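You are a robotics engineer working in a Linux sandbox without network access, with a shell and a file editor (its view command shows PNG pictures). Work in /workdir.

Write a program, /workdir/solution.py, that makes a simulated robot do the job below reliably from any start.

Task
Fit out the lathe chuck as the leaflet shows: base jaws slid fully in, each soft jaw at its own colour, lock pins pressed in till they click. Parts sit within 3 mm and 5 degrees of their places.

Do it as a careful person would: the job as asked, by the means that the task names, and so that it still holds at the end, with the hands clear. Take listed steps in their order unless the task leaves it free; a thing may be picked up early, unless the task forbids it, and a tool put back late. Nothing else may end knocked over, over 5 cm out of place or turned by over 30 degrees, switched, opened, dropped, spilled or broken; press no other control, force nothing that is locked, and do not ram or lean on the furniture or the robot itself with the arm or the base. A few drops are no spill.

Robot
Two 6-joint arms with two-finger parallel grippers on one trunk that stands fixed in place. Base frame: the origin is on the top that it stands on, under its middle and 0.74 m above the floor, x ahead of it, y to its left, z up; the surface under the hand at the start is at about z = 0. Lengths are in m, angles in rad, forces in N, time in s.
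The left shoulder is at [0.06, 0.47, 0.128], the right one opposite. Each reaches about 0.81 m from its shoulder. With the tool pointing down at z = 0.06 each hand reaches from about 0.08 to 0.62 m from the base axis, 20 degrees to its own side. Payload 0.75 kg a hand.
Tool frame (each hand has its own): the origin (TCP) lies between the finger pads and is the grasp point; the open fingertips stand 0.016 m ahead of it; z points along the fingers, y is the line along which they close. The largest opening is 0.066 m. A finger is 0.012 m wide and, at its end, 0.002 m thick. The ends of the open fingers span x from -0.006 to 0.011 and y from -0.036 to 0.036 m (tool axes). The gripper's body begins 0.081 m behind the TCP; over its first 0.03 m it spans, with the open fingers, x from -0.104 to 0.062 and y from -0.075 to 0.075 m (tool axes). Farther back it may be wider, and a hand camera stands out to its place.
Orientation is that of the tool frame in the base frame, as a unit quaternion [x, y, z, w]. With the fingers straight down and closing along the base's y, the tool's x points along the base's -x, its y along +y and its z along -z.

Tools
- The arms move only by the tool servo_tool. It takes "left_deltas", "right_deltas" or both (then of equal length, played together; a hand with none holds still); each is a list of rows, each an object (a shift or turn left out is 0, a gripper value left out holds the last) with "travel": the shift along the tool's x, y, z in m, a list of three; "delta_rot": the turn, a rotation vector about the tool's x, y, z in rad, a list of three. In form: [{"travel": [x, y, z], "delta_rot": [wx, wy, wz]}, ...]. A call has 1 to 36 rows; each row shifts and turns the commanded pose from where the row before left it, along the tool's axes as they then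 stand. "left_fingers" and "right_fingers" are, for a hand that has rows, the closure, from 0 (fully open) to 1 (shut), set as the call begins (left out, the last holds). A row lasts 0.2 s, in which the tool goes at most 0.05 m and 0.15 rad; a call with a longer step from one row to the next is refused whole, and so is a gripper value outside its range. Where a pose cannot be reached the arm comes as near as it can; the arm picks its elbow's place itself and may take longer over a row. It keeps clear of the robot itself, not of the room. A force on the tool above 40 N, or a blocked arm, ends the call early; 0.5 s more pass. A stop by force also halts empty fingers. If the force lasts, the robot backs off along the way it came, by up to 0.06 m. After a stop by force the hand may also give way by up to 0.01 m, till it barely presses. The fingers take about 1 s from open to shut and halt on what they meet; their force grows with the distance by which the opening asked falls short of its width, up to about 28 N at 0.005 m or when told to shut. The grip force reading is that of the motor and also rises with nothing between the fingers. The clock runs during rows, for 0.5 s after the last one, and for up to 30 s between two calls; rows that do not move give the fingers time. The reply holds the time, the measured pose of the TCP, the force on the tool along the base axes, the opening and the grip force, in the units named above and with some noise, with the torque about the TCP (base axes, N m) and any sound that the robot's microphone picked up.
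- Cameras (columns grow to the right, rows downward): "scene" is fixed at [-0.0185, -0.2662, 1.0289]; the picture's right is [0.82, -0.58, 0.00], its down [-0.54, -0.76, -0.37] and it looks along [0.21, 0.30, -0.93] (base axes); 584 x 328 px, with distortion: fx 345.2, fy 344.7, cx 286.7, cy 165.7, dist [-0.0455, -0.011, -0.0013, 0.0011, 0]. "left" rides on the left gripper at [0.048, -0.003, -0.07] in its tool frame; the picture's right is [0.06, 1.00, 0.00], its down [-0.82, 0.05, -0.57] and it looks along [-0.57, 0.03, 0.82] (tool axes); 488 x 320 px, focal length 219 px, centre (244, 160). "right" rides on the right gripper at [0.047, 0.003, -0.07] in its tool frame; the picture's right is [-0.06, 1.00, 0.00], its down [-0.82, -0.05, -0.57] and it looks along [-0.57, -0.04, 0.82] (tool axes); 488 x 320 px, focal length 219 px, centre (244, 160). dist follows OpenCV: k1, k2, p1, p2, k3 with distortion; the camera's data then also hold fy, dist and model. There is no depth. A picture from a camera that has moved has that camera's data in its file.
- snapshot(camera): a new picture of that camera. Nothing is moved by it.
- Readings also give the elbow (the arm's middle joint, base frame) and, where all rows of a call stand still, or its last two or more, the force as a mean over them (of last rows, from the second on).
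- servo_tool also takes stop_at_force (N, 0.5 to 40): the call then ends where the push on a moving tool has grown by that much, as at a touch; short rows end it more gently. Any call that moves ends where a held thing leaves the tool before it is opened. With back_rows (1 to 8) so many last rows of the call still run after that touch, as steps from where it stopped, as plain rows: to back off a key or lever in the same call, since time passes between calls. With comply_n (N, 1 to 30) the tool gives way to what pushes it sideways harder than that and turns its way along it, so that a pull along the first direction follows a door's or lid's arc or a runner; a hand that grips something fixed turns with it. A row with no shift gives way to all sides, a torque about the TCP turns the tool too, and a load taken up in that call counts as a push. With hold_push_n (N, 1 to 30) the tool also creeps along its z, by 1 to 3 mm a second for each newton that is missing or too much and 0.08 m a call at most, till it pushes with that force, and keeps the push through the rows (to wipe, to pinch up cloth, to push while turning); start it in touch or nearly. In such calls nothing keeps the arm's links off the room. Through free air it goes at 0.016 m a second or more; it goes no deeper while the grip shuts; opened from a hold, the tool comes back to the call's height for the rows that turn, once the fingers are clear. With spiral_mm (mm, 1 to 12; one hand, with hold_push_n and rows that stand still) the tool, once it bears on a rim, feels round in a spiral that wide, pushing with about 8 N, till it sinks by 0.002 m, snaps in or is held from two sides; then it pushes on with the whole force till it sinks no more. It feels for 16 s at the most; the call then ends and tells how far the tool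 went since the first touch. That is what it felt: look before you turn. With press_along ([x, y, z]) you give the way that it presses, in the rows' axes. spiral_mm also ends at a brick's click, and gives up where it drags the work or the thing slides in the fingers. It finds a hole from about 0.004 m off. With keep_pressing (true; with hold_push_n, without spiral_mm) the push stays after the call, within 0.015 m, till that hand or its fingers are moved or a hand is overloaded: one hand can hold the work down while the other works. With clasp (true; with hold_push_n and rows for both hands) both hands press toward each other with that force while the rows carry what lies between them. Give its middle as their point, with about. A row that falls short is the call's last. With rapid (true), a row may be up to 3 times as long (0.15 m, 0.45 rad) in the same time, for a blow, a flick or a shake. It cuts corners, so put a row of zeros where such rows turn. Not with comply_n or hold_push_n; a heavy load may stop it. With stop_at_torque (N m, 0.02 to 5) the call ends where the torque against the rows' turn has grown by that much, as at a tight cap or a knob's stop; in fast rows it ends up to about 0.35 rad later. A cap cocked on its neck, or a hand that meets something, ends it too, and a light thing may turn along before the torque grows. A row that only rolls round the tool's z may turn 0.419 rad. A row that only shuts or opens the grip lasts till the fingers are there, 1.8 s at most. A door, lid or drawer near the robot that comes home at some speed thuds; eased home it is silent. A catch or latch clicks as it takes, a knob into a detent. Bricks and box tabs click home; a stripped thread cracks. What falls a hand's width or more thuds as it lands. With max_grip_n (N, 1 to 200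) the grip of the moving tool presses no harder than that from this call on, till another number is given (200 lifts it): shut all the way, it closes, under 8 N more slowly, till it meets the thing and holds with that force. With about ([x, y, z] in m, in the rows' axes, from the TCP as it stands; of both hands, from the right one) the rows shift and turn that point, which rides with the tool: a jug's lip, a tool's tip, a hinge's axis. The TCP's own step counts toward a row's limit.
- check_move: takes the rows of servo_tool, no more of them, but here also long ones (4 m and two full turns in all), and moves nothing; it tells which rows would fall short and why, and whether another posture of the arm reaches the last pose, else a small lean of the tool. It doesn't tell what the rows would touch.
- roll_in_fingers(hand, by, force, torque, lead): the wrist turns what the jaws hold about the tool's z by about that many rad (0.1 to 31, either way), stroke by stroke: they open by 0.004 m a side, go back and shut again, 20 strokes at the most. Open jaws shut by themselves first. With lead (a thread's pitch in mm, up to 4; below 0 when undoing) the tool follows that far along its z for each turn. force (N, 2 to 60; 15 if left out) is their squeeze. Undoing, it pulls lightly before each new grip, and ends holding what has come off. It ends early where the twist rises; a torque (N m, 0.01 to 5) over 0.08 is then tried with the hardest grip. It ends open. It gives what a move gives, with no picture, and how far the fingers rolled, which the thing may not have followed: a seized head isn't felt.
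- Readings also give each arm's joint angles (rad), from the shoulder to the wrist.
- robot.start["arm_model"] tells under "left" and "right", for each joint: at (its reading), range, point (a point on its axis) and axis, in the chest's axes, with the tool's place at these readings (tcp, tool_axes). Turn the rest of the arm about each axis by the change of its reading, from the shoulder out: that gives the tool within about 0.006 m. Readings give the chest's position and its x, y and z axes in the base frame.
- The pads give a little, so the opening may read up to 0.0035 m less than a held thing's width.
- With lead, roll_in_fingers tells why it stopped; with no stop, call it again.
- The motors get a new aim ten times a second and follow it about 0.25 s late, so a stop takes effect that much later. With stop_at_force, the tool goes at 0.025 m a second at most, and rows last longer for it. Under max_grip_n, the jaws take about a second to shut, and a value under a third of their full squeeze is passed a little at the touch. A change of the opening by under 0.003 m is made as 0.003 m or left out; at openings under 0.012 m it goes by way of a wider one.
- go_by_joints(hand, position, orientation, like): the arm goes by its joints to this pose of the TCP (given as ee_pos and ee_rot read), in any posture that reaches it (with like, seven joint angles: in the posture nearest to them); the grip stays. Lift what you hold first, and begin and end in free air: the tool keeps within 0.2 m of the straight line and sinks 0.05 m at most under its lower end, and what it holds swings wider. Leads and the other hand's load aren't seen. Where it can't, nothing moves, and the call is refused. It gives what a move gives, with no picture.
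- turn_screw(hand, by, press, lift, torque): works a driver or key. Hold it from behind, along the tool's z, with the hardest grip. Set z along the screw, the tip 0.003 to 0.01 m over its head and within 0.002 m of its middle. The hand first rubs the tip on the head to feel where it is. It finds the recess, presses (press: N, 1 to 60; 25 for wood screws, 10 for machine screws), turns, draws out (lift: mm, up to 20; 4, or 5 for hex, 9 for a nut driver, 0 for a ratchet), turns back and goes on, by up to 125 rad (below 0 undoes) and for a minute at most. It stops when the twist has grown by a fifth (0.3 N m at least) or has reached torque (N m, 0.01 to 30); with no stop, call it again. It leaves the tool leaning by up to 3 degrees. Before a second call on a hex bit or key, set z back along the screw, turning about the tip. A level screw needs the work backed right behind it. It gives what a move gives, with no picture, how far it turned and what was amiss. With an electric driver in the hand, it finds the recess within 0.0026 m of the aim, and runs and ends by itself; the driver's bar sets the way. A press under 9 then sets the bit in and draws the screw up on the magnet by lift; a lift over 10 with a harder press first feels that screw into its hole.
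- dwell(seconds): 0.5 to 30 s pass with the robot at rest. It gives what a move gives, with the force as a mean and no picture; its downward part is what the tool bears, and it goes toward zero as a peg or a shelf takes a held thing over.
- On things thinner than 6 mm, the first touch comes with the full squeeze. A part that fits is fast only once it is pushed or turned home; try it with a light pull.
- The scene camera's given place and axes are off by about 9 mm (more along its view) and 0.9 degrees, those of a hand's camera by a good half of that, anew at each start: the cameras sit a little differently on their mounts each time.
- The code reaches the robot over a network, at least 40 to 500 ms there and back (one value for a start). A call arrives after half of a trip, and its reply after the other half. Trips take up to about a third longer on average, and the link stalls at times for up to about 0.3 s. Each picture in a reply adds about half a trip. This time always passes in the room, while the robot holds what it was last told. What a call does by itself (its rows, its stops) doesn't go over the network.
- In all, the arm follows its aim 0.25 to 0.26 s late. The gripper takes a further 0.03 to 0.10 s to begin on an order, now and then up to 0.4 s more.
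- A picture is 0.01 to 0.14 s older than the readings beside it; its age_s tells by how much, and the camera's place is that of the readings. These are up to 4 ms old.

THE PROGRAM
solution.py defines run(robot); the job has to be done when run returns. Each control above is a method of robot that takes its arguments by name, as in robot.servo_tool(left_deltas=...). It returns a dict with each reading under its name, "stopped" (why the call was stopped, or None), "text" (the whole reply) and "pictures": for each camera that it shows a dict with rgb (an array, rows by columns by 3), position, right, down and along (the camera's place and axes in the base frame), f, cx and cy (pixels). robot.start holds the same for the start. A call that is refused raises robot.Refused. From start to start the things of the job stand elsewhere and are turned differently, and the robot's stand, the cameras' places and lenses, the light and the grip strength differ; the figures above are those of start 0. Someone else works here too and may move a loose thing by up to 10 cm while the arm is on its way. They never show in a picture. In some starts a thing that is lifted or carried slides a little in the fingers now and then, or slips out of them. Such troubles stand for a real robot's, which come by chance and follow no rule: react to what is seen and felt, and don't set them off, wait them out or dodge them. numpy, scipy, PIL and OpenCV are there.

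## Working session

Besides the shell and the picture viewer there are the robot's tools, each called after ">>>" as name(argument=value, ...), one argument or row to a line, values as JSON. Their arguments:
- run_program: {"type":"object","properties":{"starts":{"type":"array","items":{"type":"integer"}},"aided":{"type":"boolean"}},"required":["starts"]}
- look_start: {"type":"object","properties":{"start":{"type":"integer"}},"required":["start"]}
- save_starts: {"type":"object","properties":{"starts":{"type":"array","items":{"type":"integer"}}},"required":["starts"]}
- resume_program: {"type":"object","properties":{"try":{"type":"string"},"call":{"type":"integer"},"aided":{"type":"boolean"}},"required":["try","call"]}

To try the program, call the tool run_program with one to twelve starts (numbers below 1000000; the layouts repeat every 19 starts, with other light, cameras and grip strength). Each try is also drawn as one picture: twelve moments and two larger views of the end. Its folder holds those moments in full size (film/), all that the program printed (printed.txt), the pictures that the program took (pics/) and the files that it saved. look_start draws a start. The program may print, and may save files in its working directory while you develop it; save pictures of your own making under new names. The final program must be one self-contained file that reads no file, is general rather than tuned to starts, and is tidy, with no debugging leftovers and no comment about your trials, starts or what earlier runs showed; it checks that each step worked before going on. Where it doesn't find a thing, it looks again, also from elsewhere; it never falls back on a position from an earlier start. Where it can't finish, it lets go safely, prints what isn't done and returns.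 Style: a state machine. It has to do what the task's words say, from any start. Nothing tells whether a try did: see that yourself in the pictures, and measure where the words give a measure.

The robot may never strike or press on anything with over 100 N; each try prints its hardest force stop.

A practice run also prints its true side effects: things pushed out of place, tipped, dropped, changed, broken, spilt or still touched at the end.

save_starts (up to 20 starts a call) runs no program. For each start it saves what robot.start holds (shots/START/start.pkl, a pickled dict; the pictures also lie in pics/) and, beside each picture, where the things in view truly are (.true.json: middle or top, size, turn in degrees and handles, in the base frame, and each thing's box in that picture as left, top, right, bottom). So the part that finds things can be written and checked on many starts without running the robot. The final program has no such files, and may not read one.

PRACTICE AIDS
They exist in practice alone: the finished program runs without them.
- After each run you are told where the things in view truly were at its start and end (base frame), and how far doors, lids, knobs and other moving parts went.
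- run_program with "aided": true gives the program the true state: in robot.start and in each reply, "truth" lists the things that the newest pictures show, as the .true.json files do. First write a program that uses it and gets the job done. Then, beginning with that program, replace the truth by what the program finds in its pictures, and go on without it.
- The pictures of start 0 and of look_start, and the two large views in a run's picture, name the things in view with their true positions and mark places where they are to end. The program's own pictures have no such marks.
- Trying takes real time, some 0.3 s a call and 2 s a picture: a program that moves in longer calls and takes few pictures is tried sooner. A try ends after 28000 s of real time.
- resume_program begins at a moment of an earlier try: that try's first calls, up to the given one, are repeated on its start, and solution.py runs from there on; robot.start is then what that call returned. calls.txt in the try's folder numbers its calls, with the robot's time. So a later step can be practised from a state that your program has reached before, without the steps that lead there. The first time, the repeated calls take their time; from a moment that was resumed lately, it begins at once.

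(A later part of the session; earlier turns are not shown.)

```bash
cd /workdir; cat src/d_view.py src/e_cell.py src/f_part.py
```

```text
# ---------------------------------------------------------------- seeing

def sample(image, pixels):
    return cv2.remap(image, np.float32(pixels), None, cv2.INTER_LINEAR, borderMode=cv2.BORDER_REPLICATE)


class View:
    """A picture of a hand's camera, with the place that it was taken from."""

    def __init__(self, arm, picture):
        self.arm, self.reading, self.opening = arm, arm.reading.copy(), arm.opening
        self.rgb = cv2.GaussianBlur(np.float32(picture["rgb"]) / 255, (0, 0), 0.6)
        self.tones = np.sqrt(self.rgb)
        self.focal, self.centre = picture["f"], np.array([picture["cx"], picture["cy"]]) - 0.5
        self.size = np.array(self.rgb.shape[1::-1])
        self.register()

    def register(self):
        """Places the camera by the arm's present calibration, and marks what the fingers cover."""
        self.tool = forward(self.arm.hand, self.reading + self.arm.offsets)
        self.camera = self.tool @ self.arm.mount
        fingers = self.paint([finger_points(self.opening, side, 7.0) for side in (1, -1)], self.tool)
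        self.fingers = cv2.dilate(fingers, np.ones((5, 5), np.uint8)) > 0

    def toned(self, tones):
        """The same view, with its edges sought in another image."""
        other = copy.copy(self)
        other.tones = tones
        return other

    def project(self, points, frame=np.eye(4)):
        local = carry(inv(self.camera) @ frame, points)
        return local[..., :2] / np.maximum(local[..., 2:], 5 * MM) * self.focal + self.centre

    def ground(self, pixels, height):
        """Where the rays through these pixels meet a level plane."""
        rays = np.insert((np.asarray(pixels) - self.centre) / self.focal, 2, 1.0, axis=-1) @ self.camera[:3, :3].T
        return self.camera[:3, 3] + rays * (height - self.camera[2, 3]) / np.minimum(rays[..., 2:], -0.01)

    def open_at(self, pixels):
        """Which pixels lie in the picture and beside the fingers."""
        inside = np.all((pixels > 1) & (pixels < self.size - 2), axis=-1)
        column, row = np.moveaxis(np.clip(np.round(pixels), 0, self.size - 1).astype(int), -1, 0)
        return inside & ~self.fingers[row, column]

    def paint(self, solids, frame):
        """The pixels that convex solids, given by their corners, cover."""
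        mask = np.zeros(self.rgb.shape[:2], np.uint8)
        for corners in solids:
            depth = carry(inv(self.camera) @ frame, corners)[:, 2] - 10 * MM
            ahead, behind = np.flatnonzero(depth > 0), np.flatnonzero(depth <= 0)
            if len(ahead):
                first, second = (index.ravel() for index in np.meshgrid(ahead, behind))
                share = (depth[first] / (depth[first] - depth[second]))[:, None]
                corners = np.vstack([corners[ahead], corners[first] + share * (corners[second] - corners[first])])
                cv2.fillConvexPoly(mask, cv2.convexHull(np.int32(np.round(self.project(corners, frame) * 8))), 1, shift=3)
        return mask

    def outline(self, shape, frame, others=(), masked=True):
        """The edge points of a shape that show in the picture: in its own frame, as pixels, and their normals."""
        eye = self.camera[:3, 3]
        points, tangents = shape.edges(carry(inv(frame), eye))
        pixels = self.project(points, frame)
        along = self.project(points + 0.1 * MM * tangents, frame) - pixels
        length = np.linalg.norm(along, axis=1)
        shown = (length > 0.02) & (self.open_at(pixels) if masked else True)
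        for other in others:
            local = inv(other.pose)
            shown[shown] = ~other.shape.hides(carry(local, eye), carry(local @ frame, points[shown]), 0.5 * MM)
        return points[shown], pixels[shown], along[shown, ::-1] * [-1, 1] / length[shown, None]

    def nearest_edges(self, pixels, normals, reach):
        """How far along each normal the likeliest edge lies, and how clear it is, from 0 to 1."""
        steps = np.arange(-reach - 1, reach + 1.01, 0.25)
        line = pixels[:, None] + steps[:, None] * normals[:, None]
        aside = (normals[:, ::-1] * [1, -1])[:, None]
        profile = sum(sample(self.tones, line + shift * aside) for shift in (-1, 0, 1)) / 3
        slope, steps = np.linalg.norm(profile[:, 4:] - profile[:, :-4], axis=2), steps[3:-3]
        before, middle, after = slope[:, :-2], slope[:, 1:-1], slope[:, 2:]
        nearness = np.exp(-0.5 * (1.5 * steps / reach) ** 2)
        merit = np.where((middle >= before) & (middle > after), np.minimum(middle, 0.1) * nearness, 0)
        best = np.arange(len(pixels)), merit.argmax(1)
        bend = np.minimum(before[best] - 2 * middle[best] + after[best], -1e-9)
        distances = steps[best[1]] + 0.125 * np.clip((before[best] - after[best]) / bend, -1, 1)
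        return distances, np.clip((middle[best] - 0.008) / 0.04, 0, 1) * (merit[best] > 0)

    def fit(self, shape, start, spread, reaches, others=(), prior=None, masked=True):
        """Lays a shape's edges on the picture's. It may leave the prior pose by about spread, in its own axes."""
        frame, prior = start, start if prior is None else prior
        for reach in reaches:
            points, pixels, normals = self.outline(shape, frame, others, masked)
            if len(points) < 6:
                break
            distances, clearness = self.nearest_edges(pixels, normals, reach)
            targets = (pixels * normals).sum(1) + distances
            for _ in range(3):
                seen = inv(self.camera) @ frame
                local = carry(seen, points)
                flat = (local[:, :2] * normals).sum(1) / local[:, 2]
                misses = targets - self.focal * flat - normals @ self.centre
                rates = (np.c_[normals, -flat] * self.focal / local[:, 2:]) @ seen[:3, :3]
                rates = np.c_[rates, np.cross(points, rates)]
                weights = 0.6 * clearness / (1 + (misses / (0.3 * reach)) ** 2)
                system = rates.T * weights @ rates + np.diag(1 / spread ** 2)
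                pull = rates.T @ (weights * misses) - pose_step(inv(prior) @ frame) / spread ** 2
                frame = frame @ step_pose(np.linalg.solve(system, pull))
        return frame

    def support(self, shape, frame, others=(), masked=True):
        """The share of a shape's visible edge points that have an edge of the picture on them, and their number."""
        points, pixels, normals = self.outline(shape, frame, others, masked)
        if len(points) < 6:
            return 0.0, 0
        distances, clearness = self.nearest_edges(pixels, normals, 2)
        return float(np.mean(clearness * np.exp(-0.5 * (distances / 0.7) ** 2))), len(points)

    def best_shifts(self, shape, frame, steps, count, blur, others=(), masked=True):
        """Of many steps from a pose, the poses whose edges lie best on the picture's."""
        points, _, normals = self.outline(shape, frame, others, masked)
        if len(points) < 6:
            return [frame]
        points, normals = points[::1 + len(points) // 150], normals[::1 + len(points) // 150]
        smooth = cv2.GaussianBlur(self.tones, (0, 0), blur)
        turns = Rotation.from_rotvec(steps[:, 3:]).as_matrix()
        pixels = self.project(points @ turns.transpose(0, 2, 1) + steps[:, None, :3], frame)
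        slope = np.linalg.norm(sample(smooth, pixels + blur * normals) - sample(smooth, pixels - blur * normals), axis=2)
        merit = np.minimum(slope, 0.15) * (self.open_at(pixels) if masked else 1)
        return [frame @ step_pose(steps[index]) for index in np.argsort(-merit.sum(1))[:count]]


def spreads(shift_mm, turn_deg):
    return np.r_[np.broadcast_to(shift_mm, 3) * MM, np.broadcast_to(turn_deg, 3) * DEG]


def grid(*axes):
    return np.array(list(itertools.product(*axes)), float)


def blobs(mask):
    """The middle and the area of each patch in a mask."""
    _, _, stats, middles = cv2.connectedComponentsWithStats(np.uint8(mask))
    return middles[1:], stats[1:, cv2.CC_STAT_AREA]


# ---------------------------------------------------------------- the chuck and the calibration

CHUCK = chuck_shape()
CHUCK_HEIGHT = 0.070
COLOURS = ("red", "green", "blue")


def tint(rgb, colour):
    """How far a colour's channel stands out from the other two, as a share of the brightest."""
    own = COLOURS.index(colour)
    return (rgb[..., own] - np.delete(rgb, own, axis=-1).max(-1)) / (rgb.max(-1) + 0.03)


def find_dots(view):
    """For each colour, the pixels of patches that have about a dot's size if they lie on the chuck's face."""
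    dots = {}
    for colour in COLOURS:
        middles, areas = blobs(tint(view.rgb, colour) > (0.3 if colour == "red" else 0.15))
        across, down = (view.ground(middles + step, CHUCK_HEIGHT) - view.ground(middles, CHUCK_HEIGHT)
                        for step in np.eye(2))
        areas = areas * np.linalg.norm(np.cross(across, down), axis=1) / MM ** 2
        dots[colour] = middles[(areas > 35) & (areas < 260)]
    return dots


def dot_matches(view, dots, frame, slots):
    """The chuck's dots that have a patch of their colour near them, and these patches."""
    matches = []
    for colour, side in itertools.product(COLOURS, (1, -1)):
        dot = rot_z(slots[colour]) @ [DOT[0] * MM, side * DOT[1] * MM, 0]
        if len(dots[colour]):
            gaps = np.linalg.norm(view.ground(dots[colour], CHUCK_HEIGHT) - carry(frame, dot), axis=1)
            if gaps.min() < 18 * MM:
                matches.append((dot, dots[colour][gaps.argmin()]))
    return matches


def find_chuck(view):
    """The chuck's pose, x along the red slot, and the angle of each colour's slot; None if it is not seen."""
    dots, best = find_dots(view), ([], None, None)
    for colour, order in itertools.product(COLOURS, (1, -1)):
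        slots = {name: order * angle for name, angle in zip(COLOURS, SLOT_ANGLES)}
        for first, second in itertools.permutations(view.ground(dots[colour], CHUCK_HEIGHT), 2):
            if abs(norm(first - second) - 2 * DOT[1] * MM) < 14 * MM:
                outward = np.cross(unit(first - second), [0, 0, 1])
                frame = pose((first + second) / 2 - DOT[0] * MM * outward,
                             rot_z(np.arctan2(outward[1], outward[0]) - slots[colour]))
                best = max(best, (dot_matches(view, dots, frame, slots), frame, slots), key=lambda tried: len(tried[0]))
    matches, frame, slots = best
    if len(matches) < 4:
        return None
    points, pixels = (np.array(column) for column in zip(*matches))
    spread = spreads(30, 5)
    step = least_squares(lambda step: np.r_[(view.project(points, frame @ step_pose(step)) - pixels).ravel(),
                                            0.5 * step / spread], np.zeros(6), x_scale=spread, loss="soft_l1").x
    frame = view.fit(CHUCK, frame @ step_pose(step), spread, (4, 3, 2, 1.5, 1.5))
    return (frame, slots) if view.support(CHUCK, frame)[0] > 0.3 else None


def find_mount(view):
    """The camera's pose on the gripper, from the fingers' edges, and how well they are seen."""
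    shape = finger_outline(view.opening)
    span = np.arange(-18, 19, 2) * MM
    starts = view.best_shifts(shape, view.tool, grid(span, span, span, [0], [0], [0]), 6, 2.5, masked=False)
    fits = [view.fit(shape, start, spreads(10, 0.5), (5, 3, 2, 1.5), masked=False) for start in starts]
    merit, tool = max(((view.support(shape, fit, masked=False)[0], fit) for fit in fits), key=lambda pair: pair[0])
    return inv(tool) @ view.camera, merit


def calibrate(sightings, chuck):
    """Sets the arms' joint offsets and camera mounts from views of the chuck, and gives the chuck's pose."""
    arms = list(dict.fromkeys(view.arm for view, _ in sightings))
    mount_spread, view_spread = spreads(0.5, 0.25), spreads(0.4, 0.2)

    def unpack(values):
        frame = pose((values[0], values[1], CHUCK_HEIGHT), rot_z(values[2]))
        return frame, dict(zip(arms, values[3:].reshape(-1, 2, 6)))

    def misses(values):
        frame, own = unpack(values)
        rows = [np.r_[offsets / (2 * DEG), step / mount_spread] for offsets, step in own.values()]
        for view, seen in sightings:
            offsets, step = own[view.arm]
            tool = forward(view.arm.hand, view.reading + offsets)
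            rows.append(pose_step(inv(frame) @ tool @ step_pose(step) @ view.arm.finger_mount @ seen) / view_spread)
        return np.concatenate(rows)

    start = np.r_[chuck[:2, 3], heading(chuck), np.concatenate([np.r_[arm.offsets, np.zeros(6)] for arm in arms])]
    values = least_squares(misses, start, x_scale=0.01).x
    frame, own = unpack(least_squares(misses, values, x_scale=0.01, loss="soft_l1", f_scale=1.5).x)
    for arm, (offsets, step) in own.items():
        arm.offsets, arm.mount = offsets, step_pose(step) @ arm.finger_mount
    return frame


# ---------------------------------------------------------------- the work cell

class Setback(Exception):
    """A step did not come out as planned; the message says how."""


class Thing:
    """Something with a shape, at a pose."""

    def __init__(self, name, shape, frame=None):
        self.name, self.shape, self.pose = name, shape, frame
        self.corners = np.vstack(shape.corners)
        self.low, self.high = self.corners.min(0), self.corners.max(0)

    @property
    def middle(self):
        return carry(self.pose, (self.low + self.high) / 2)

    def gaps(self, points):
        """How far the points are from it, at least."""
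        local = carry(inv(self.pose), points)
        gaps = np.maximum(self.low - local, local - self.high).max(1)
        near = gaps < 60 * MM
        if near.any():
            gaps[near] = self.shape.gaps(local[near])
        return gaps


def fixtures():
    """The robot's mast and arm bases, and the far part of the bench, where other things stand."""
    far = Shape(100)
    far.solid(mirrored([(530, 900), (1200, 900)]), 0, 220)
    things = [Thing("mast foot", post_shape((53, 0, 46), (42, 46, 104)), pose()),
              Thing("mast", post_shape((14, 0, 600)), pose((-0.005, 0, 0.1), rot_y(-17 * DEG))),
              Thing("far bench", far, pose())]
    return things + [Thing(hand + " base", post_shape((106, 0, 12), (68, 12, 150)), pose(shoulder * [1, 1, 0]))
                     for hand, shoulder in SHOULDER.items()]


def clearance(hand, joints, opening, things, load=None):
    """The least gap between the things or the bench and the gripper, the forearm or the corners of a load."""
    frames = links(hand, joints)
    gripper = gripper_points(round(opening / MM))
    points = [np.linspace(frames[2][:3, 3], frames[4][:3, 3], 7), carry(frames[-1], gripper)]
    radii = [np.full(7, 35 * MM), np.where(gripper[:, 2] < -60 * MM, 5 * MM, 0)]
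    if load is not None:
        points.append(carry(frames[-1], load))
        radii.append(np.zeros(len(load)))
    points, radii = np.vstack(points), np.concatenate(radii)
    return min((gaps - radii).min() for gaps in [points[:, 2]] + [thing.gaps(points) for thing in things])


def joint_path(hand, stops):
    """Rows of joint angles through the stops, at a travelling pace."""
    path = []
    for start, end in zip(stops, stops[1:]):
        reach = norm(forward(hand, end)[:3, 3] - forward(hand, start)[:3, 3])
        count = 1 + int(max(np.abs(end - start).max() / 0.11, reach / 0.03))
        path += list(np.linspace(start, end, count + 1)[1:])
    return path


def raised(hand, joints, height):
    """Joint angles with the tool at least that high; drawn toward the shoulder where the reach needs it."""
    tool = forward(hand, joints)
    inward = unit((SHOULDER[hand] - tool[:3, 3]) * [1, 1, 0])
    for pull in np.arange(0, 0.13, 0.02):
        higher = inverse(hand, shifted(tool, pull * inward + [0, 0, max(0.0, height - tool[2, 3])]))
        if allowed(higher):
            return higher
    return joints


def find_path(hand, start, goal, opening, things, load=None):
    """A clear way between two postures: straight, else over the things, else by way of the open side of the bench."""
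    def room(joints):
        return clearance(hand, joints, opening, things, load)

    needed = min(20 * MM, room(start) - 1.5 * MM, room(goal) - 1.5 * MM)
    side = np.sign(SHOULDER[hand][1])
    detours = [inverse(hand, pose((x, side * y, 0.24), facing(-side * 45 * DEG)))
               for x, y in ((0.25, 0.2), (0.3, 0.35), (0.2, 0.1))]
    for detour in [[]] + [[joints] for joints in detours]:
        for height in (0.0, 0.1, 0.14, 0.18, 0.23, 0.3):
            stops = [start, raised(hand, start, height), *detour, raised(hand, goal, height), goal]
            path = joint_path(hand, stops)
            if all(room(joints) >= needed for joints in path):
                return path
    return None


def looking(arm, point, distance, rotation, ahead=18 * DEG):
    """The tool's pose that has a point in the open part of the picture, that far from the camera."""
    sight = arm.mount[:3, 3] + distance * np.array([-np.sin(ahead), 0, np.cos(ahead)])
    return pose(point - rotation @ sight, rotation)


# ---------------------------------------------------------------- the parts and their seats

Hold = collections.namedtuple("Hold", "pose width")


class Kind:
    """What all parts of one sort share: shape, surface, how they can lie on the bench and how they can be held."""

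    def __init__(self, name, shape, surface, rests, holds=(), symmetry=1, stud=None):
        self.name, self.shape, self.surface, self.stud = name, shape, surface, stud
        self.rests, self.holds, self.symmetry = rests, holds, symmetry
        self.round = symmetry == 0

    def laid_down(self, frame):
        """The resting pose that is nearest to this one."""
        rest = max(self.rests, key=lambda rest: -abs(rest[2, 2] - frame[2, 2]) if self.round else rest[2, :3] @ frame[2, :3])
        axis = int(np.argmin(np.abs(rest[2, :3]) + (2 * self.round * (abs(rest[2, 2]) < 0.9), self.round, 0)))
        laid = pose(rotation=rot_z(np.arctan2(frame[1, axis], frame[0, axis]) - np.arctan2(rest[1, axis], rest[0, axis]))) @ rest
        return shifted(laid, (frame - laid)[:3, 3] * [1, 1, 0])

    def spins(self, frame):
        """The poses that stand for the same as this one, as far as they matter for gripping."""
        if not self.round:
            return [frame]
        if abs(frame[2, 2]) > 0.9:
            angles = np.arange(0, 360, 15) * DEG
        else:
            angles = np.arctan2(frame[2, 1], frame[2, 0]) + np.array([0, 180]) * DEG
        return [frame @ pose(rotation=rot_z(angle)) for angle in angles]


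def resting(shape, rotation):
    """The pose in which a shape, so turned, lies on the bench with its middle over the origin."""
    corners = np.vstack(shape.corners) @ rotation.T
    middle = (corners.min(0) + corners.max(0)) / 2
    return pose((-middle[0], -middle[1], -corners[:, 2].min()), rotation)


def pinch(point, width, depth, flips=(0, 180), rotation=None):
    """The holds that close along y on a point, with the fingertips that far beyond it; all in mm and degrees."""
    pad = pose((FINGER_TIP.mean(0) - [0, 0, depth]) * MM)
    return [Hold(pad @ inv(pose(np.array(point) * MM, rotation) @ pose(rotation=facing(flip, pitch))), width * MM)
            for flip, pitch in grid(flips, np.arange(0, 360, 7.5)) * DEG]


STOP = Kind("work stop", stop_shape(), "brass", [pose()], pinch((0, 0, 29), 19.5, 6, [0]), symmetry=0)
BASE_JAW = Kind("base jaw", base_jaw_shape(), "black", [pose()], pinch((1, 0, 25.5), 21, 6),
                stud=np.array([19.1, 0, 39.0]) * MM)
SOFT_JAWS = {colour: Kind(colour + " soft jaw", soft_jaw_shape(), colour, [pose()], pinch((4, 0, 13), 30, 6))
             for colour in COLOURS}
PIN = Kind("lock pin", pin_shape(), "steel", [resting(pin_shape(), rot_y(82.5 * DEG))],
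           pinch((0, 0, 8), 16, 4, [0]) + pinch((0, 0, -7.5), 47, 2.5, rotation=rot_y(-82.5 * DEG) @ rot_z(90 * DEG)),
           symmetry=0)
PIN_HEAD = 15.9 * MM
STAND = Kind("pin stand", stand_shape(), "black", [pose()], symmetry=2)
STAND_HOLES = [pose((0, y * MM, 39 * MM)) for y in (-46, 0, 46)]


class Part(Thing):
    def __init__(self, kind):
        super().__init__(kind.name, kind.shape)
        self.kind = kind
        self.seat = self.last_place = None
        self.sharpness, self.searches = 0.0, 0

    def lose(self, place):
        if self.seat:
            self.seat.part, self.seat.done, self.seat.clicked = None, False, False
        self.seat = self.pose = None
        self.last_place = place

    @property
    def in_stand(self):
        return self.kind is PIN and self.pose is not None and self.pose[2, 2] > 0.9 and self.pose[2, 3] > 30 * MM


class Seat:
    """A place for a part. Its way in is a list of shifts from it, in its own axes, of which two are in free air."""

    def __init__(self, name, kind, frame, way_in, under=None):
        self.name, self.kind, self.pose, self.under = name, kind, frame, under
        self.way_in = np.array(way_in) * MM @ frame[:3, :3].T
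        self.part, self.done, self.clicked = None, False, False
        self.setbacks = 0

    def play(self):
        """How far the seat has shifted with the jaw that it is on."""
        if not self.under or not self.under.part:
            return np.zeros(3)
        return self.pose[:3, 0] * max(carry(inv(self.under.pose), self.under.part.pose[:3, 3])[0], 0)


def chuck_seats(chuck, slots):
    """The seats, in the leaflet's steps."""
    bore = chuck @ pose((0, 0, -SLOT_DEPTH * MM))
    steps = [[Seat("the work stop", STOP, bore, [(0, 0, 50), (0, 0, 22), (0, 0, 11), (0, 0, 0)])], [], [], []]
    for colour, angle in slots.items():
        base = Seat("the base jaw at " + colour, BASE_JAW, bore @ pose(rotation=rot_z(angle)) @ pose((53.9 * MM, 0, 0)),
                    [(76, 0, 35), (68, 0, 3), (51, 0, 2.5), (51, 0, -1.2), (38, 0, -0.6), (20, 0, -0.3), (0, 0, 0)])
        soft = Seat("the %s soft jaw" % colour, SOFT_JAWS[colour], base.pose @ pose((-1.2 * MM, 0, 26 * MM)),
                    [(0, 0, 45), (0, 0, 17), (0, 0, 5), (0, 0, 0)], base)
        pin = Seat("the lock pin at " + colour, PIN, soft.pose @ pose((-0.5 * MM, 0, 23.8 * MM)),
                   [(0, 0, 60), (0, 0, 35.5), (0, 0, 26.5), (0, 0, 12.5)], soft)
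        for step, seat in zip(steps[1:], (base, soft, pin)):
            step.append(seat)
    return steps
```

```bash
cd /workdir; cat src/g_find.py src/h_plan.py
```

```text
# ---------------------------------------------------------------- finding the loose things

GOOD_FIT = 0.5
Sighting = collections.namedtuple("Sighting", "merit share pose")


def ramp(values, low, high):
    return np.clip((values - low) / (high - low), 0, 1)


def surfaces(view):
    """For each sort of surface, how like it each pixel is, from 0 to 1, judged against the bench's own colour."""
    rgb = view.rgb + 0.03
    warmth, redness = np.log(rgb[..., 0] / rgb[..., 2]), np.log(rgb[..., 0] / rgb[..., 1])
    bench = ~view.fingers & (warmth > 0.14) & (warmth < 0.8) & (redness > -0.03) & (redness < 0.35) & (rgb[..., 1] > 0.25)
    usual = np.median(rgb[bench], axis=0) if bench.sum() > 500 else np.array([0.72, 0.62, 0.47])
    red, green, blue = np.moveaxis(np.log(rgb / usual), 2, 0)
    light = np.exp(green)
    greyness = (blue - red) / max(np.log(usual[0] / usual[2]), 0.2)
    maps = {"red": ramp(red - green, 0.2, 0.45),
            "green": ramp(green - np.maximum(red, blue - 0.3), 0.25, 0.5),
            "blue": ramp(np.minimum(blue - red - 0.45, blue - green - 0.25), 0.2, 0.45),
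            "brass": ramp(green - blue, 0.15, 0.4) * ramp(green - red, -0.4, -0.25) * ramp(red - green, -0.25, -0.15)}
    plain = 1 - np.maximum.reduce(list(maps.values()))
    grey = ramp(greyness, 0.25, 0.6) * plain
    maps["steel"] = grey * ramp(light, 0.4, 0.65)
    maps["black"] = np.maximum(grey * ramp(light, 1.15, 0.85), ramp(light, 0.6, 0.42) * plain)
    maps["bench"] = plain * ramp(greyness, 0.6, 0.3) * ramp(light, 0.35, 0.5)
    maps["unshiny"] = np.dstack([0.35 * ramp(greyness, 0.05, 0.85), 0.3 * np.sqrt(np.minimum(light, 0.5)), 0.1 * np.sqrt(light)])
    return {name: np.float32(values) for name, values in maps.items()}


class Finder:
    """Finds parts in one view, leaving aside what known things cover."""

    def __init__(self, view, known):
        self.view, self.known = view, {}
        self.surfaces = surfaces(view)
        pixels = np.stack(np.meshgrid(*(np.arange(length) for length in view.size)), axis=-1)
        x, y, _ = np.moveaxis(view.ground(pixels, 15 * MM), 2, 0)
        near = np.hypot(x - view.camera[0, 3], y - view.camera[1, 3]) < 0.5
        self.covers = np.int32(view.fingers | ~near | (x < -0.08) | (x > 0.56) | (np.abs(y) > 0.58))
        for thing in known:
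            self.cover(thing)

    @property
    def free(self):
        return self.covers == 0

    def cover(self, thing):
        painted = cv2.dilate(self.view.paint(thing.shape.corners, thing.pose), np.ones((3, 3), np.uint8))
        if painted.any():
            self.known[thing] = painted
            self.covers += painted

    def uncover(self, thing):
        self.covers -= self.known.pop(thing, 0)

    def patch(self, shape, frame):
        """A shape's silhouette and the ring around it, cut out, with the pixel of the cut's corner."""
        corners = [self.view.project(solid, frame) for solid in shape.corners]
        low, high = np.vstack(corners).min(0), np.vstack(corners).max(0)
        width = int(np.clip(0.06 * norm(high - low), 2, 6))
        origin = np.floor(low).astype(int) - width - 1
        inside = np.zeros(np.minimum(np.ceil(high - origin).astype(int) + width + 2, 700)[::-1], np.uint8)
        for solid in corners:
            cv2.fillConvexPoly(inside, cv2.convexHull(np.int32(np.round((solid - origin) * 8))), 1, shift=3)
        ring = cv2.dilate(inside, cv2.getStructuringElement(cv2.MORPH_ELLIPSE, (2 * width + 1,) * 2)) - inside
        return np.float32(inside), np.float32(ring), origin

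    @staticmethod
    def cut(image, origin, shape):
        shift = np.float32([[1, 0, -origin[0]], [0, 1, -origin[1]]])
        return cv2.warpAffine(np.float32(image), shift, (int(shape[1]), int(shape[0])), flags=cv2.INTER_NEAREST)

    def agreement(self, kind, frame):
        """How well a pose explains the colours, from 0 to 1, and the share of the part that shows."""
        inside, ring, origin = self.patch(kind.shape, frame)
        free, like, bench = (self.cut(image, origin, inside.shape)
                             for image in (self.free, self.surfaces[kind.surface], self.surfaces["bench"]))
        filled = (inside * free * like).sum() / max((inside * free).sum(), 1)
        bare = (ring * free * bench).sum() / max((ring * free).sum(), 0.5 * ring.sum(), 1)
        return float(filled * bare), float((inside * free).sum() / max(inside.sum(), 1))

    def bare(self, thing):
        """Whether the bench shows where a thing was."""
        inside, _, origin = self.patch(thing.shape, thing.pose)
        return (inside * self.cut(self.surfaces["bench"] * self.free, origin, inside.shape)).sum() > 0.8 * inside.sum()

    def refine(self, kind, frame):
        """Fits a part that lies on the bench, and gives its merit, the share that shows, and its pose."""
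        frame = kind.laid_down(frame)
        view = self.view.toned(self.surfaces["unshiny"]) if kind is PIN else self.view
        scale = view.focal * MM / norm(frame[:3, 3] - view.camera[:3, 3])
        span = np.linspace(-1, 1, 9) * (12 if kind is STAND else 5) * MM
        steps = grid(span, span, [0], [0], [0], np.linspace(-6, 6, 5) * DEG).reshape(-1, 2, 3) @ frame[:3, :3]
        frame, = view.best_shifts(kind.shape, frame, steps.reshape(-1, 6), 1, max(1.0, scale), self.known)
        axes = np.abs(frame[2, :3])
        spread = spreads(np.where(axes > 0.7, 0.7, 6), np.where(axes > 0.7, 8, 0.3))
        frame = view.fit(kind.shape, frame, spread, np.maximum(np.array([2.5, 2, 1.2, 0.8]) * scale, 1.5), self.known)
        if kind is PIN:
            frame = self.view.fit(kind.shape, frame, spreads((0.1, 0.2, 2), 0.1), np.maximum(np.array([2.5, 2, 1.2, 0.8]) * scale, 1.5),
                                  self.known)
        agreement, share = self.agreement(kind, frame)
        merit = 0.6 * agreement + 0.4 * view.support(kind.shape, frame, self.known)[0]
        if kind.stud is not None:
            merit += 0.15 * (sample(self.surfaces["steel"], self.view.project([[kind.stud]], frame))[0, 0] - 0.7)
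        return Sighting(merit, share, frame)

    def guesses(self, kind, rest, pixel):
        """For each way of being turned, the place near a pixel where the part's silhouette fits best."""
        height = carry(rest, np.vstack(kind.shape.corners))[:, 2].mean()
        place = self.view.ground(pixel, height)
        evidence = (2 * self.surfaces[kind.surface] - 1) * self.free
        upright = kind.round and rest[2, 2] > 0.9
        guesses = []
        for yaw in [0] if upright else np.arange(0, 360 // max(kind.symmetry, 1), 12):
            frame = pose(place * [1, 1, 0], rot_z(yaw * DEG)) @ rest
            inside, ring, origin = self.patch(kind.shape, frame)
            leeway = int(0.25 * max(inside.shape))
            around = self.cut(evidence, origin - leeway, np.array(inside.shape) + 2 * leeway)
            _, merit, _, corner = cv2.minMaxLoc(cv2.matchTemplate(around, inside - ring, cv2.TM_CCORR))
            moved = self.view.ground(pixel + np.array(corner) - leeway, height) - place
            guesses.append((merit / (inside.sum() + ring.sum()), shifted(frame, moved)))
        peaks = [guess for index, guess in enumerate(guesses)
                 if guess[0] >= max(guesses[index - 1][0], guesses[(index + 1) % len(guesses)][0])]
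        return [frame for merit, frame in sorted(peaks, key=lambda guess: -guess[0])[:3] if merit > 0.3]

    def seeds(self, kind):
        """The middles of the patches that could be a part of this kind."""
        mask = cv2.morphologyEx(np.uint8((self.surfaces[kind.surface] > 0.5) & self.free), cv2.MORPH_CLOSE, np.ones((3, 3)))
        for pixel, area in zip(*blobs(mask)):
            if area > 25:
                place = self.view.ground(pixel, 15 * MM) * [1, 1, 0]
                if 0.25 < area / self.patch(kind.shape, pose(place) @ kind.rests[0])[0].sum() < 3:
                    yield pixel

    def search(self, kind, expected):
        """Every part of a kind that shows, best first; the expected poses are tried along with the rest."""
        starts = [frame for frame in expected if self.agreement(kind, frame)[1] > 0.5]
        starts += [frame for pixel in self.seeds(kind) for rest in kind.rests for frame in self.guesses(kind, rest, pixel)]
        found = []
        for sighting in sorted((self.refine(kind, frame) for frame in starts), key=lambda sighting: -sighting.merit):
            if sighting.merit > GOOD_FIT and self.agreement(kind, sighting.pose)[1] > 0.7:
                found.append(sighting)
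                self.cover(Thing(kind.name, kind.shape, sighting.pose))
        return found


def stand_pins(finder, stand):
    """The holes of the stand that show, each with whether the head of a pin stands on it."""
    view, holes = finder.view, []
    for hole in STAND_HOLES:
        frame = stand.pose @ hole
        head, top = (view.project([[[radius * np.cos(angle), radius * np.sin(angle), z] for angle in np.arange(12) * np.pi / 6]],
                                  frame) for radius, z in ((5.8 * MM, 15 * MM), (15 * MM, 0)))
        if view.open_at(head).all() and norm(frame[:3, 3] - view.camera[:3, 3]) < 0.4:
            light, dark = (np.median(sample(view.rgb, pixels), axis=(0, 1)) for pixels in (head, top))
            holes.append((frame, light[2] > 1.35 * dark[2] + 0.04 and light[2] > 0.85 * light[0]))
    return holes


def take_stock(view, parts, others):
    """Brings the poses of the loose parts up to date with a view, and gives those that it shows."""
    finder = Finder(view, others + [part for part in parts if part.pose is not None])
    shown = []
    for kind in dict.fromkeys(part.kind for part in parts):
        unseen = [part for part in parts if part.kind is kind]
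        lying = [part for part in unseen if part.pose is not None and not part.in_stand]
        for part in lying:
            finder.uncover(part)
        due = [part for part in lying if finder.bare(part)]
        sightings = finder.search(kind, [part.pose for part in lying])
        if kind is PIN:
            for frame, filled in [hole for stand in shown if stand.kind is STAND for hole in stand_pins(finder, stand)]:
                due += [pin for pin in unseen if pin.in_stand and norm(pin.pose[:3, 3] - frame[:3, 3]) < 22 * MM]
                sightings += [Sighting(0.7, 1.0, frame)] * int(filled)

        def distance(part, sighting):
            return np.inf if part.pose is None else norm(part.pose[:3, 3] - sighting.pose[:3, 3])

        for sighting in sorted(sightings, key=lambda sighting: min(distance(part, sighting) for part in unseen)):
            if not unseen:
                break
            part = min(unseen, key=lambda part: distance(part, sighting))
            sharpness = sighting.merit * sighting.share ** 4 / norm(sighting.pose[:3, 3] - view.camera[:3, 3])
            if distance(part, sighting) > 30 * MM:
                missing = [part for part in unseen if part.pose is None or part in due]
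                if not missing and sighting.merit < 0.68:
                    continue
                part = min(missing or unseen, key=lambda part: distance(part, sighting))
                part.sharpness = 0.0
            if sharpness > 0.9 * part.sharpness or (sighting.share > 0.95 and distance(part, sighting) > 6 * MM):
                part.pose, part.sharpness = sighting.pose, sharpness
            unseen.remove(part)
            shown.append(part)
        for part in unseen:
            if part in due:
                part.lose(part.middle)
            elif part in lying:
                finder.cover(part)
    return shown


def find_held(view, kind, hold):
    """The pose of a held part in the tool's frame, allowing for its having slid between the fingers."""
    frame, span = view.tool @ hold, np.arange(-9, 9.1, 1.5) * MM
    slides = [pose_step(inv(hold) @ step_pose(step) @ hold) for step in grid(span, [0], span, [0], np.arange(-8, 9, 4) * DEG, [0])]
    closing = np.abs(hold[1, :3]) > 0.7
    spread = spreads(np.where(closing, 0.3, 1.2), np.where(closing, 1.5, 0.4))
    fits = [view.fit(kind.shape, start, spread, (4, 3, 2, 1.5, 1.5))
            for start in [frame] + view.best_shifts(kind.shape, frame, np.array(slides), 4, 1.5)]
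    merits = [view.support(kind.shape, fit)[0] - 0.008 * norm(pose_step(inv(frame) @ fit) / spreads(1, 1)) for fit in fits]
    return inv(view.tool) @ fits[int(np.argmax(merits))] if max(merits) > 0.3 else hold


def find_seated(view, kind, frame, others):
    """Where a part is on its way into a seat: its pose, and how sure that is, from 0 to 1."""
    axis, reach = {STOP: (2, 0), BASE_JAW: (0, 45), PIN: (2, 24)}.get(kind, (0, 12))
    along = np.eye(6)[axis]
    frame, = view.best_shifts(kind.shape, frame, np.arange(0, reach + 1)[:, None] * MM * along, 1, 1.0, others)
    frame = view.fit(kind.shape, frame, spreads(0.5 + 2 * along[:3] * (reach > 0), 0.4), (3, 2, 1.5, 1.5), others)
    support, count = view.support(kind.shape, frame, others)
    return frame, support * min(1.0, count / (0.3 * len(kind.shape.points)))


def leaflet_pose(x, y, yaw):
    return pose((x, y, 0), rot_z(yaw) @ rot_x(-90 * DEG))


def find_leaflet(views, chuck):
    """The leaflet's pose, from the line where the bench gives way to its paper; None if that is not clear."""
    cell = 4 * MM
    x, y = np.meshgrid(np.arange(0.28, 0.76, cell), np.arange(-0.52, 0.6, cell), indexing="ij")
    total, count = np.zeros(x.shape), np.zeros(x.shape)
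    for view in views:
        maps, pixels = surfaces(view), view.project(np.stack([x, y, np.zeros(x.shape)], axis=-1))
        seen = view.open_at(pixels) & (sample(view.paint(CHUCK.corners, chuck), pixels) == 0)
        total += seen * sample(maps["steel"] - maps["bench"], pixels)
        count += seen
    evidence, best = np.float32(total / np.maximum(count, 1)), (0.4, None)
    u, v = np.meshgrid(np.arange(-36, 37) * cell, np.arange(-60, 61) * cell, indexing="ij")
    for yaw in np.arange(-30, 31, 1.5) * DEG:
        deep, wide = u * np.cos(yaw) + v * np.sin(yaw), np.abs(v * np.cos(yaw) - u * np.sin(yaw))
        stripe = np.float32(np.where((deep > 0) & (wide < 0.21), 1, -1) * ((np.abs(deep) < 16 * MM) & (wide < 0.235)))
        _, merit, _, (column, row) = cv2.minMaxLoc(cv2.matchTemplate(evidence, stripe / np.abs(stripe).sum(), cv2.TM_CCORR))
        if merit > best[0]:
            foot = np.array([x[row + 36, 0], y[0, column + 60]])
            best = merit, leaflet_pose(*foot + 96.5 * MM * np.array([np.cos(yaw), np.sin(yaw)]), yaw)
    return best[1]


# ---------------------------------------------------------------- planning how to take and place a part

Take = collections.namedtuple("Take", "cost arm hold start opening")
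Put = collections.namedtuple("Put", "cost seat goal")
Move = collections.namedtuple("Move", "cost part take put")
STANDOFF = 50 * MM
LIFT = 45 * MM
RELEASE = 12 * MM
AWKWARD = 13


def backed(tool, distance):
    return tool @ pose((0, 0, -distance))


def strain(hand, stations, things):
    """How awkward a series of tool poses is, each with its opening and the room it needs; inf if it cannot be done."""
    postures, worst = [], 0.0
    for tool, _, _ in stations:
        joints = inverse(hand, tool) if tool[2, 2] < -0.3 else None
        if not allowed(joints) or postures and np.abs(joints - postures[-1]).max() > 0.8:
            return np.inf
        postures.append(joints)
    for joints, (tool, opening, needed) in zip(postures, stations):
        spare = clearance(hand, joints, opening, things) - needed
        if spare < 0:
            return np.inf
        limits = np.exp(-np.minimum(joints - JOINT_LOW, JOINT_HIGH - joints) / 0.15).sum()
        worst = max(worst, 3 * limits + 2 * np.exp(-spare / (2 * MM)) + 2 * np.exp((0.3 - joints[4]) / 0.2))
    return worst + tilt_cost(stations[0][0])


def tilt_cost(tool):
    return 10 * (1 + tool[2, 2])


def reaches_for(kind, frame):
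    """The holds that could be taken on a part at a pose, each with the spin that goes with it, most upright first."""
    found = [(start @ inv(hold.pose), hold, start) for hold in kind.holds for start in kind.spins(frame)]
    return sorted((way for way in found if way[0][2, 2] < -0.5 and abs(way[0][2, 1]) < 0.24), key=lambda way: way[0][2, 2])


def best_take(arm, hold, start, things):
    """How a part at a pose is taken with a hold; the cost is inf if it cannot be."""
    tool = start @ inv(hold.pose)
    for penalty, opening in ((0, hold.width + 14 * MM), (2, hold.width + 7 * MM)):
        cost = strain(arm.hand, [(tool, opening, 1.0 * MM), (backed(tool, 0.4 * STANDOFF), opening, 3 * MM),
                                 (backed(tool, STANDOFF), FULL_OPENING, 5 * MM),
                                 (shifted(tool, (0, 0, LIFT)), hold.width, 4 * MM)], things)
        if cost < np.inf:
            break
    return Take(cost + penalty, arm, hold, start, opening)


def best_put(arm, hold, seat, things):
    """The best way of bringing a part, so held, to a seat; the cost is inf if there is none."""
    best = Put(np.inf, seat, None)
    for goal in seat.kind.spins(seat.pose):
        tools = [shifted(goal, shift) @ inv(hold.pose) for shift in seat.way_in]
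        if tools[0][2, 2] > -0.35 or abs(tools[0][2, 1]) > 0.24:
            continue
        stations = [(tools[0], hold.width, 12 * MM)] + [(tool, hold.width, 1.5 * MM) for tool in tools[1:-1:2]]
        stations += [(tools[-1], hold.width + RELEASE, 1.0 * MM), (backed(tools[-1], STANDOFF), FULL_OPENING, 4 * MM)]
        cost = strain(arm.hand, stations, things)
        if seat.kind is PIN and hold.pose[0, 2] > 0.3:
            cost += 8
        if cost < best.cost:
            best = Put(cost, seat, goal)
    return best


def direct_move(arms, part, seat, things):
    """The best way of taking a part straight to a seat; its cost is inf if there is none."""
    puts, best = {}, Move(np.inf, part, None, None)
    for (tool, hold, start), arm in itertools.product(reaches_for(part.kind, part.pose), arms):
        key = arm, id(hold)
        if tilt_cost(tool) + (puts[key].cost if key in puts else 0) >= best.cost:
            continue
        take = best_take(arm, hold, start, things)
        if take.cost < best.cost:
            if key not in puts:
                puts[key] = best_put(arm, hold, seat, things)
            cost = take.cost + puts[key].cost + 0.1 * norm(inverse(arm.hand, tool) - arm.joints)
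            if cost < best.cost:
                best = Move(cost, part, take, puts[key])
    return best


def takes(arms, kind, frame, things):
    """All ways of taking a part that lies at a pose, best first."""
    found = [best_take(arm, hold, start, things) for _, hold, start in reaches_for(kind, frame) for arm in arms]
    return sorted((take for take in found if take.cost < np.inf), key=lambda take: take.cost)


def bench_spots(kind, rests, near, things):
    """Seats on free parts of the bench, for a part in each of these rests and turned every way; the roomiest first."""
    places = grid(np.arange(0.1, 0.44, 0.03), np.arange(-0.39, 0.4, 0.03), [0.012])
    room = np.min([thing.gaps(places) for thing in things], axis=0)
    merit = np.where(room > 48 * MM, np.minimum(room, 0.1) - 0.15 * np.linalg.norm(places - near, axis=1), -np.inf)
    while merit.max() > -np.inf:
        place = places[merit.argmax()]
        merit[np.linalg.norm(places - place, axis=1) < 70 * MM] = -np.inf
        yield [Seat("the bench", kind, pose(place * [1, 1, 0], rot_z(yaw * DEG)) @ rest,
                    np.array([(0, 0, 45), (0, 0, 12), (0, 0, 0)]) @ rest[:3, :3])
               for rest in rests for yaw in ([0] if kind.round and abs(rest[2, 2]) > 0.9 else range(0, 360, 30))]


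def relay_move(arms, part, seat, things):
    """The best way of laying a part down elsewhere so that it can be gripped anew for its seat."""
    kind, best = part.kind, Move(np.inf, part, None, None)
    firsts = varied(takes(arms, kind, part.pose, things))
    onward = {(arm, id(hold)): best_put(arm, hold, seat, things).cost for arm in arms for hold in kind.holds}
    for count, spots in enumerate(bench_spots(kind, kind.rests, part.middle, things) if firsts else ()):
        for spot in spots:
            seconds = sorted(((onward[arm, id(hold)] + tilt_cost(tool), arm, hold, start) for arm in arms
                              for tool, hold, start in reaches_for(kind, spot.pose)), key=lambda way: way[0])[:8]
            second = min([onward[arm, id(hold)] + best_take(arm, hold, start, things).cost
                          for least, arm, hold, start in seconds if least < best.cost], default=np.inf)
            for take in firsts:
                if take.cost + second < best.cost:
                    put = best_put(take.arm, take.hold, spot, things)
                    if take.cost + put.cost + second < best.cost:
                        best = Move(take.cost + put.cost + second, part, take, put)
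        if best.cost < 9 + 2 * count:
            break
    return best


def varied(found):
    """The first of each set of takes that have the same arm and hold."""
    return list({(take.arm, id(take.hold)): take for take in found[::-1]}.values())[::-1]


def best_press(arms, point, things):
    """The arm and the tool's pose that best bring the shut fingertips down on a point."""
    best = np.inf, None, None
    for pitch, yaw, arm in itertools.product((0, 10, -10, 20, -20, 30, -30, 40), range(0, 360, 30), arms):
        rotation = facing(yaw * DEG, pitch * DEG)
        tip = (FINGER_TIP.mean(0) + [np.clip(0.3 * pitch, -4, 4), 0, 0]) * MM
        tool = pose(point - rotation @ tip, rotation)
        if tilt_cost(tool) < best[0]:
            stations = [(shifted(tool, (0, 0, z * MM)), opening, room * MM)
                        for z, opening, room in ((55, FULL_OPENING, 8), (20, 0, 3), (-3, 0, 2))]
            cost = strain(arm.hand, stations, things)
            cost += 0 if cost == np.inf else 0.2 * norm(inverse(arm.hand, tool) - arm.joints)
            best = min(best, (cost, arm, tool), key=lambda way: way[0])
    return best[1:]
```

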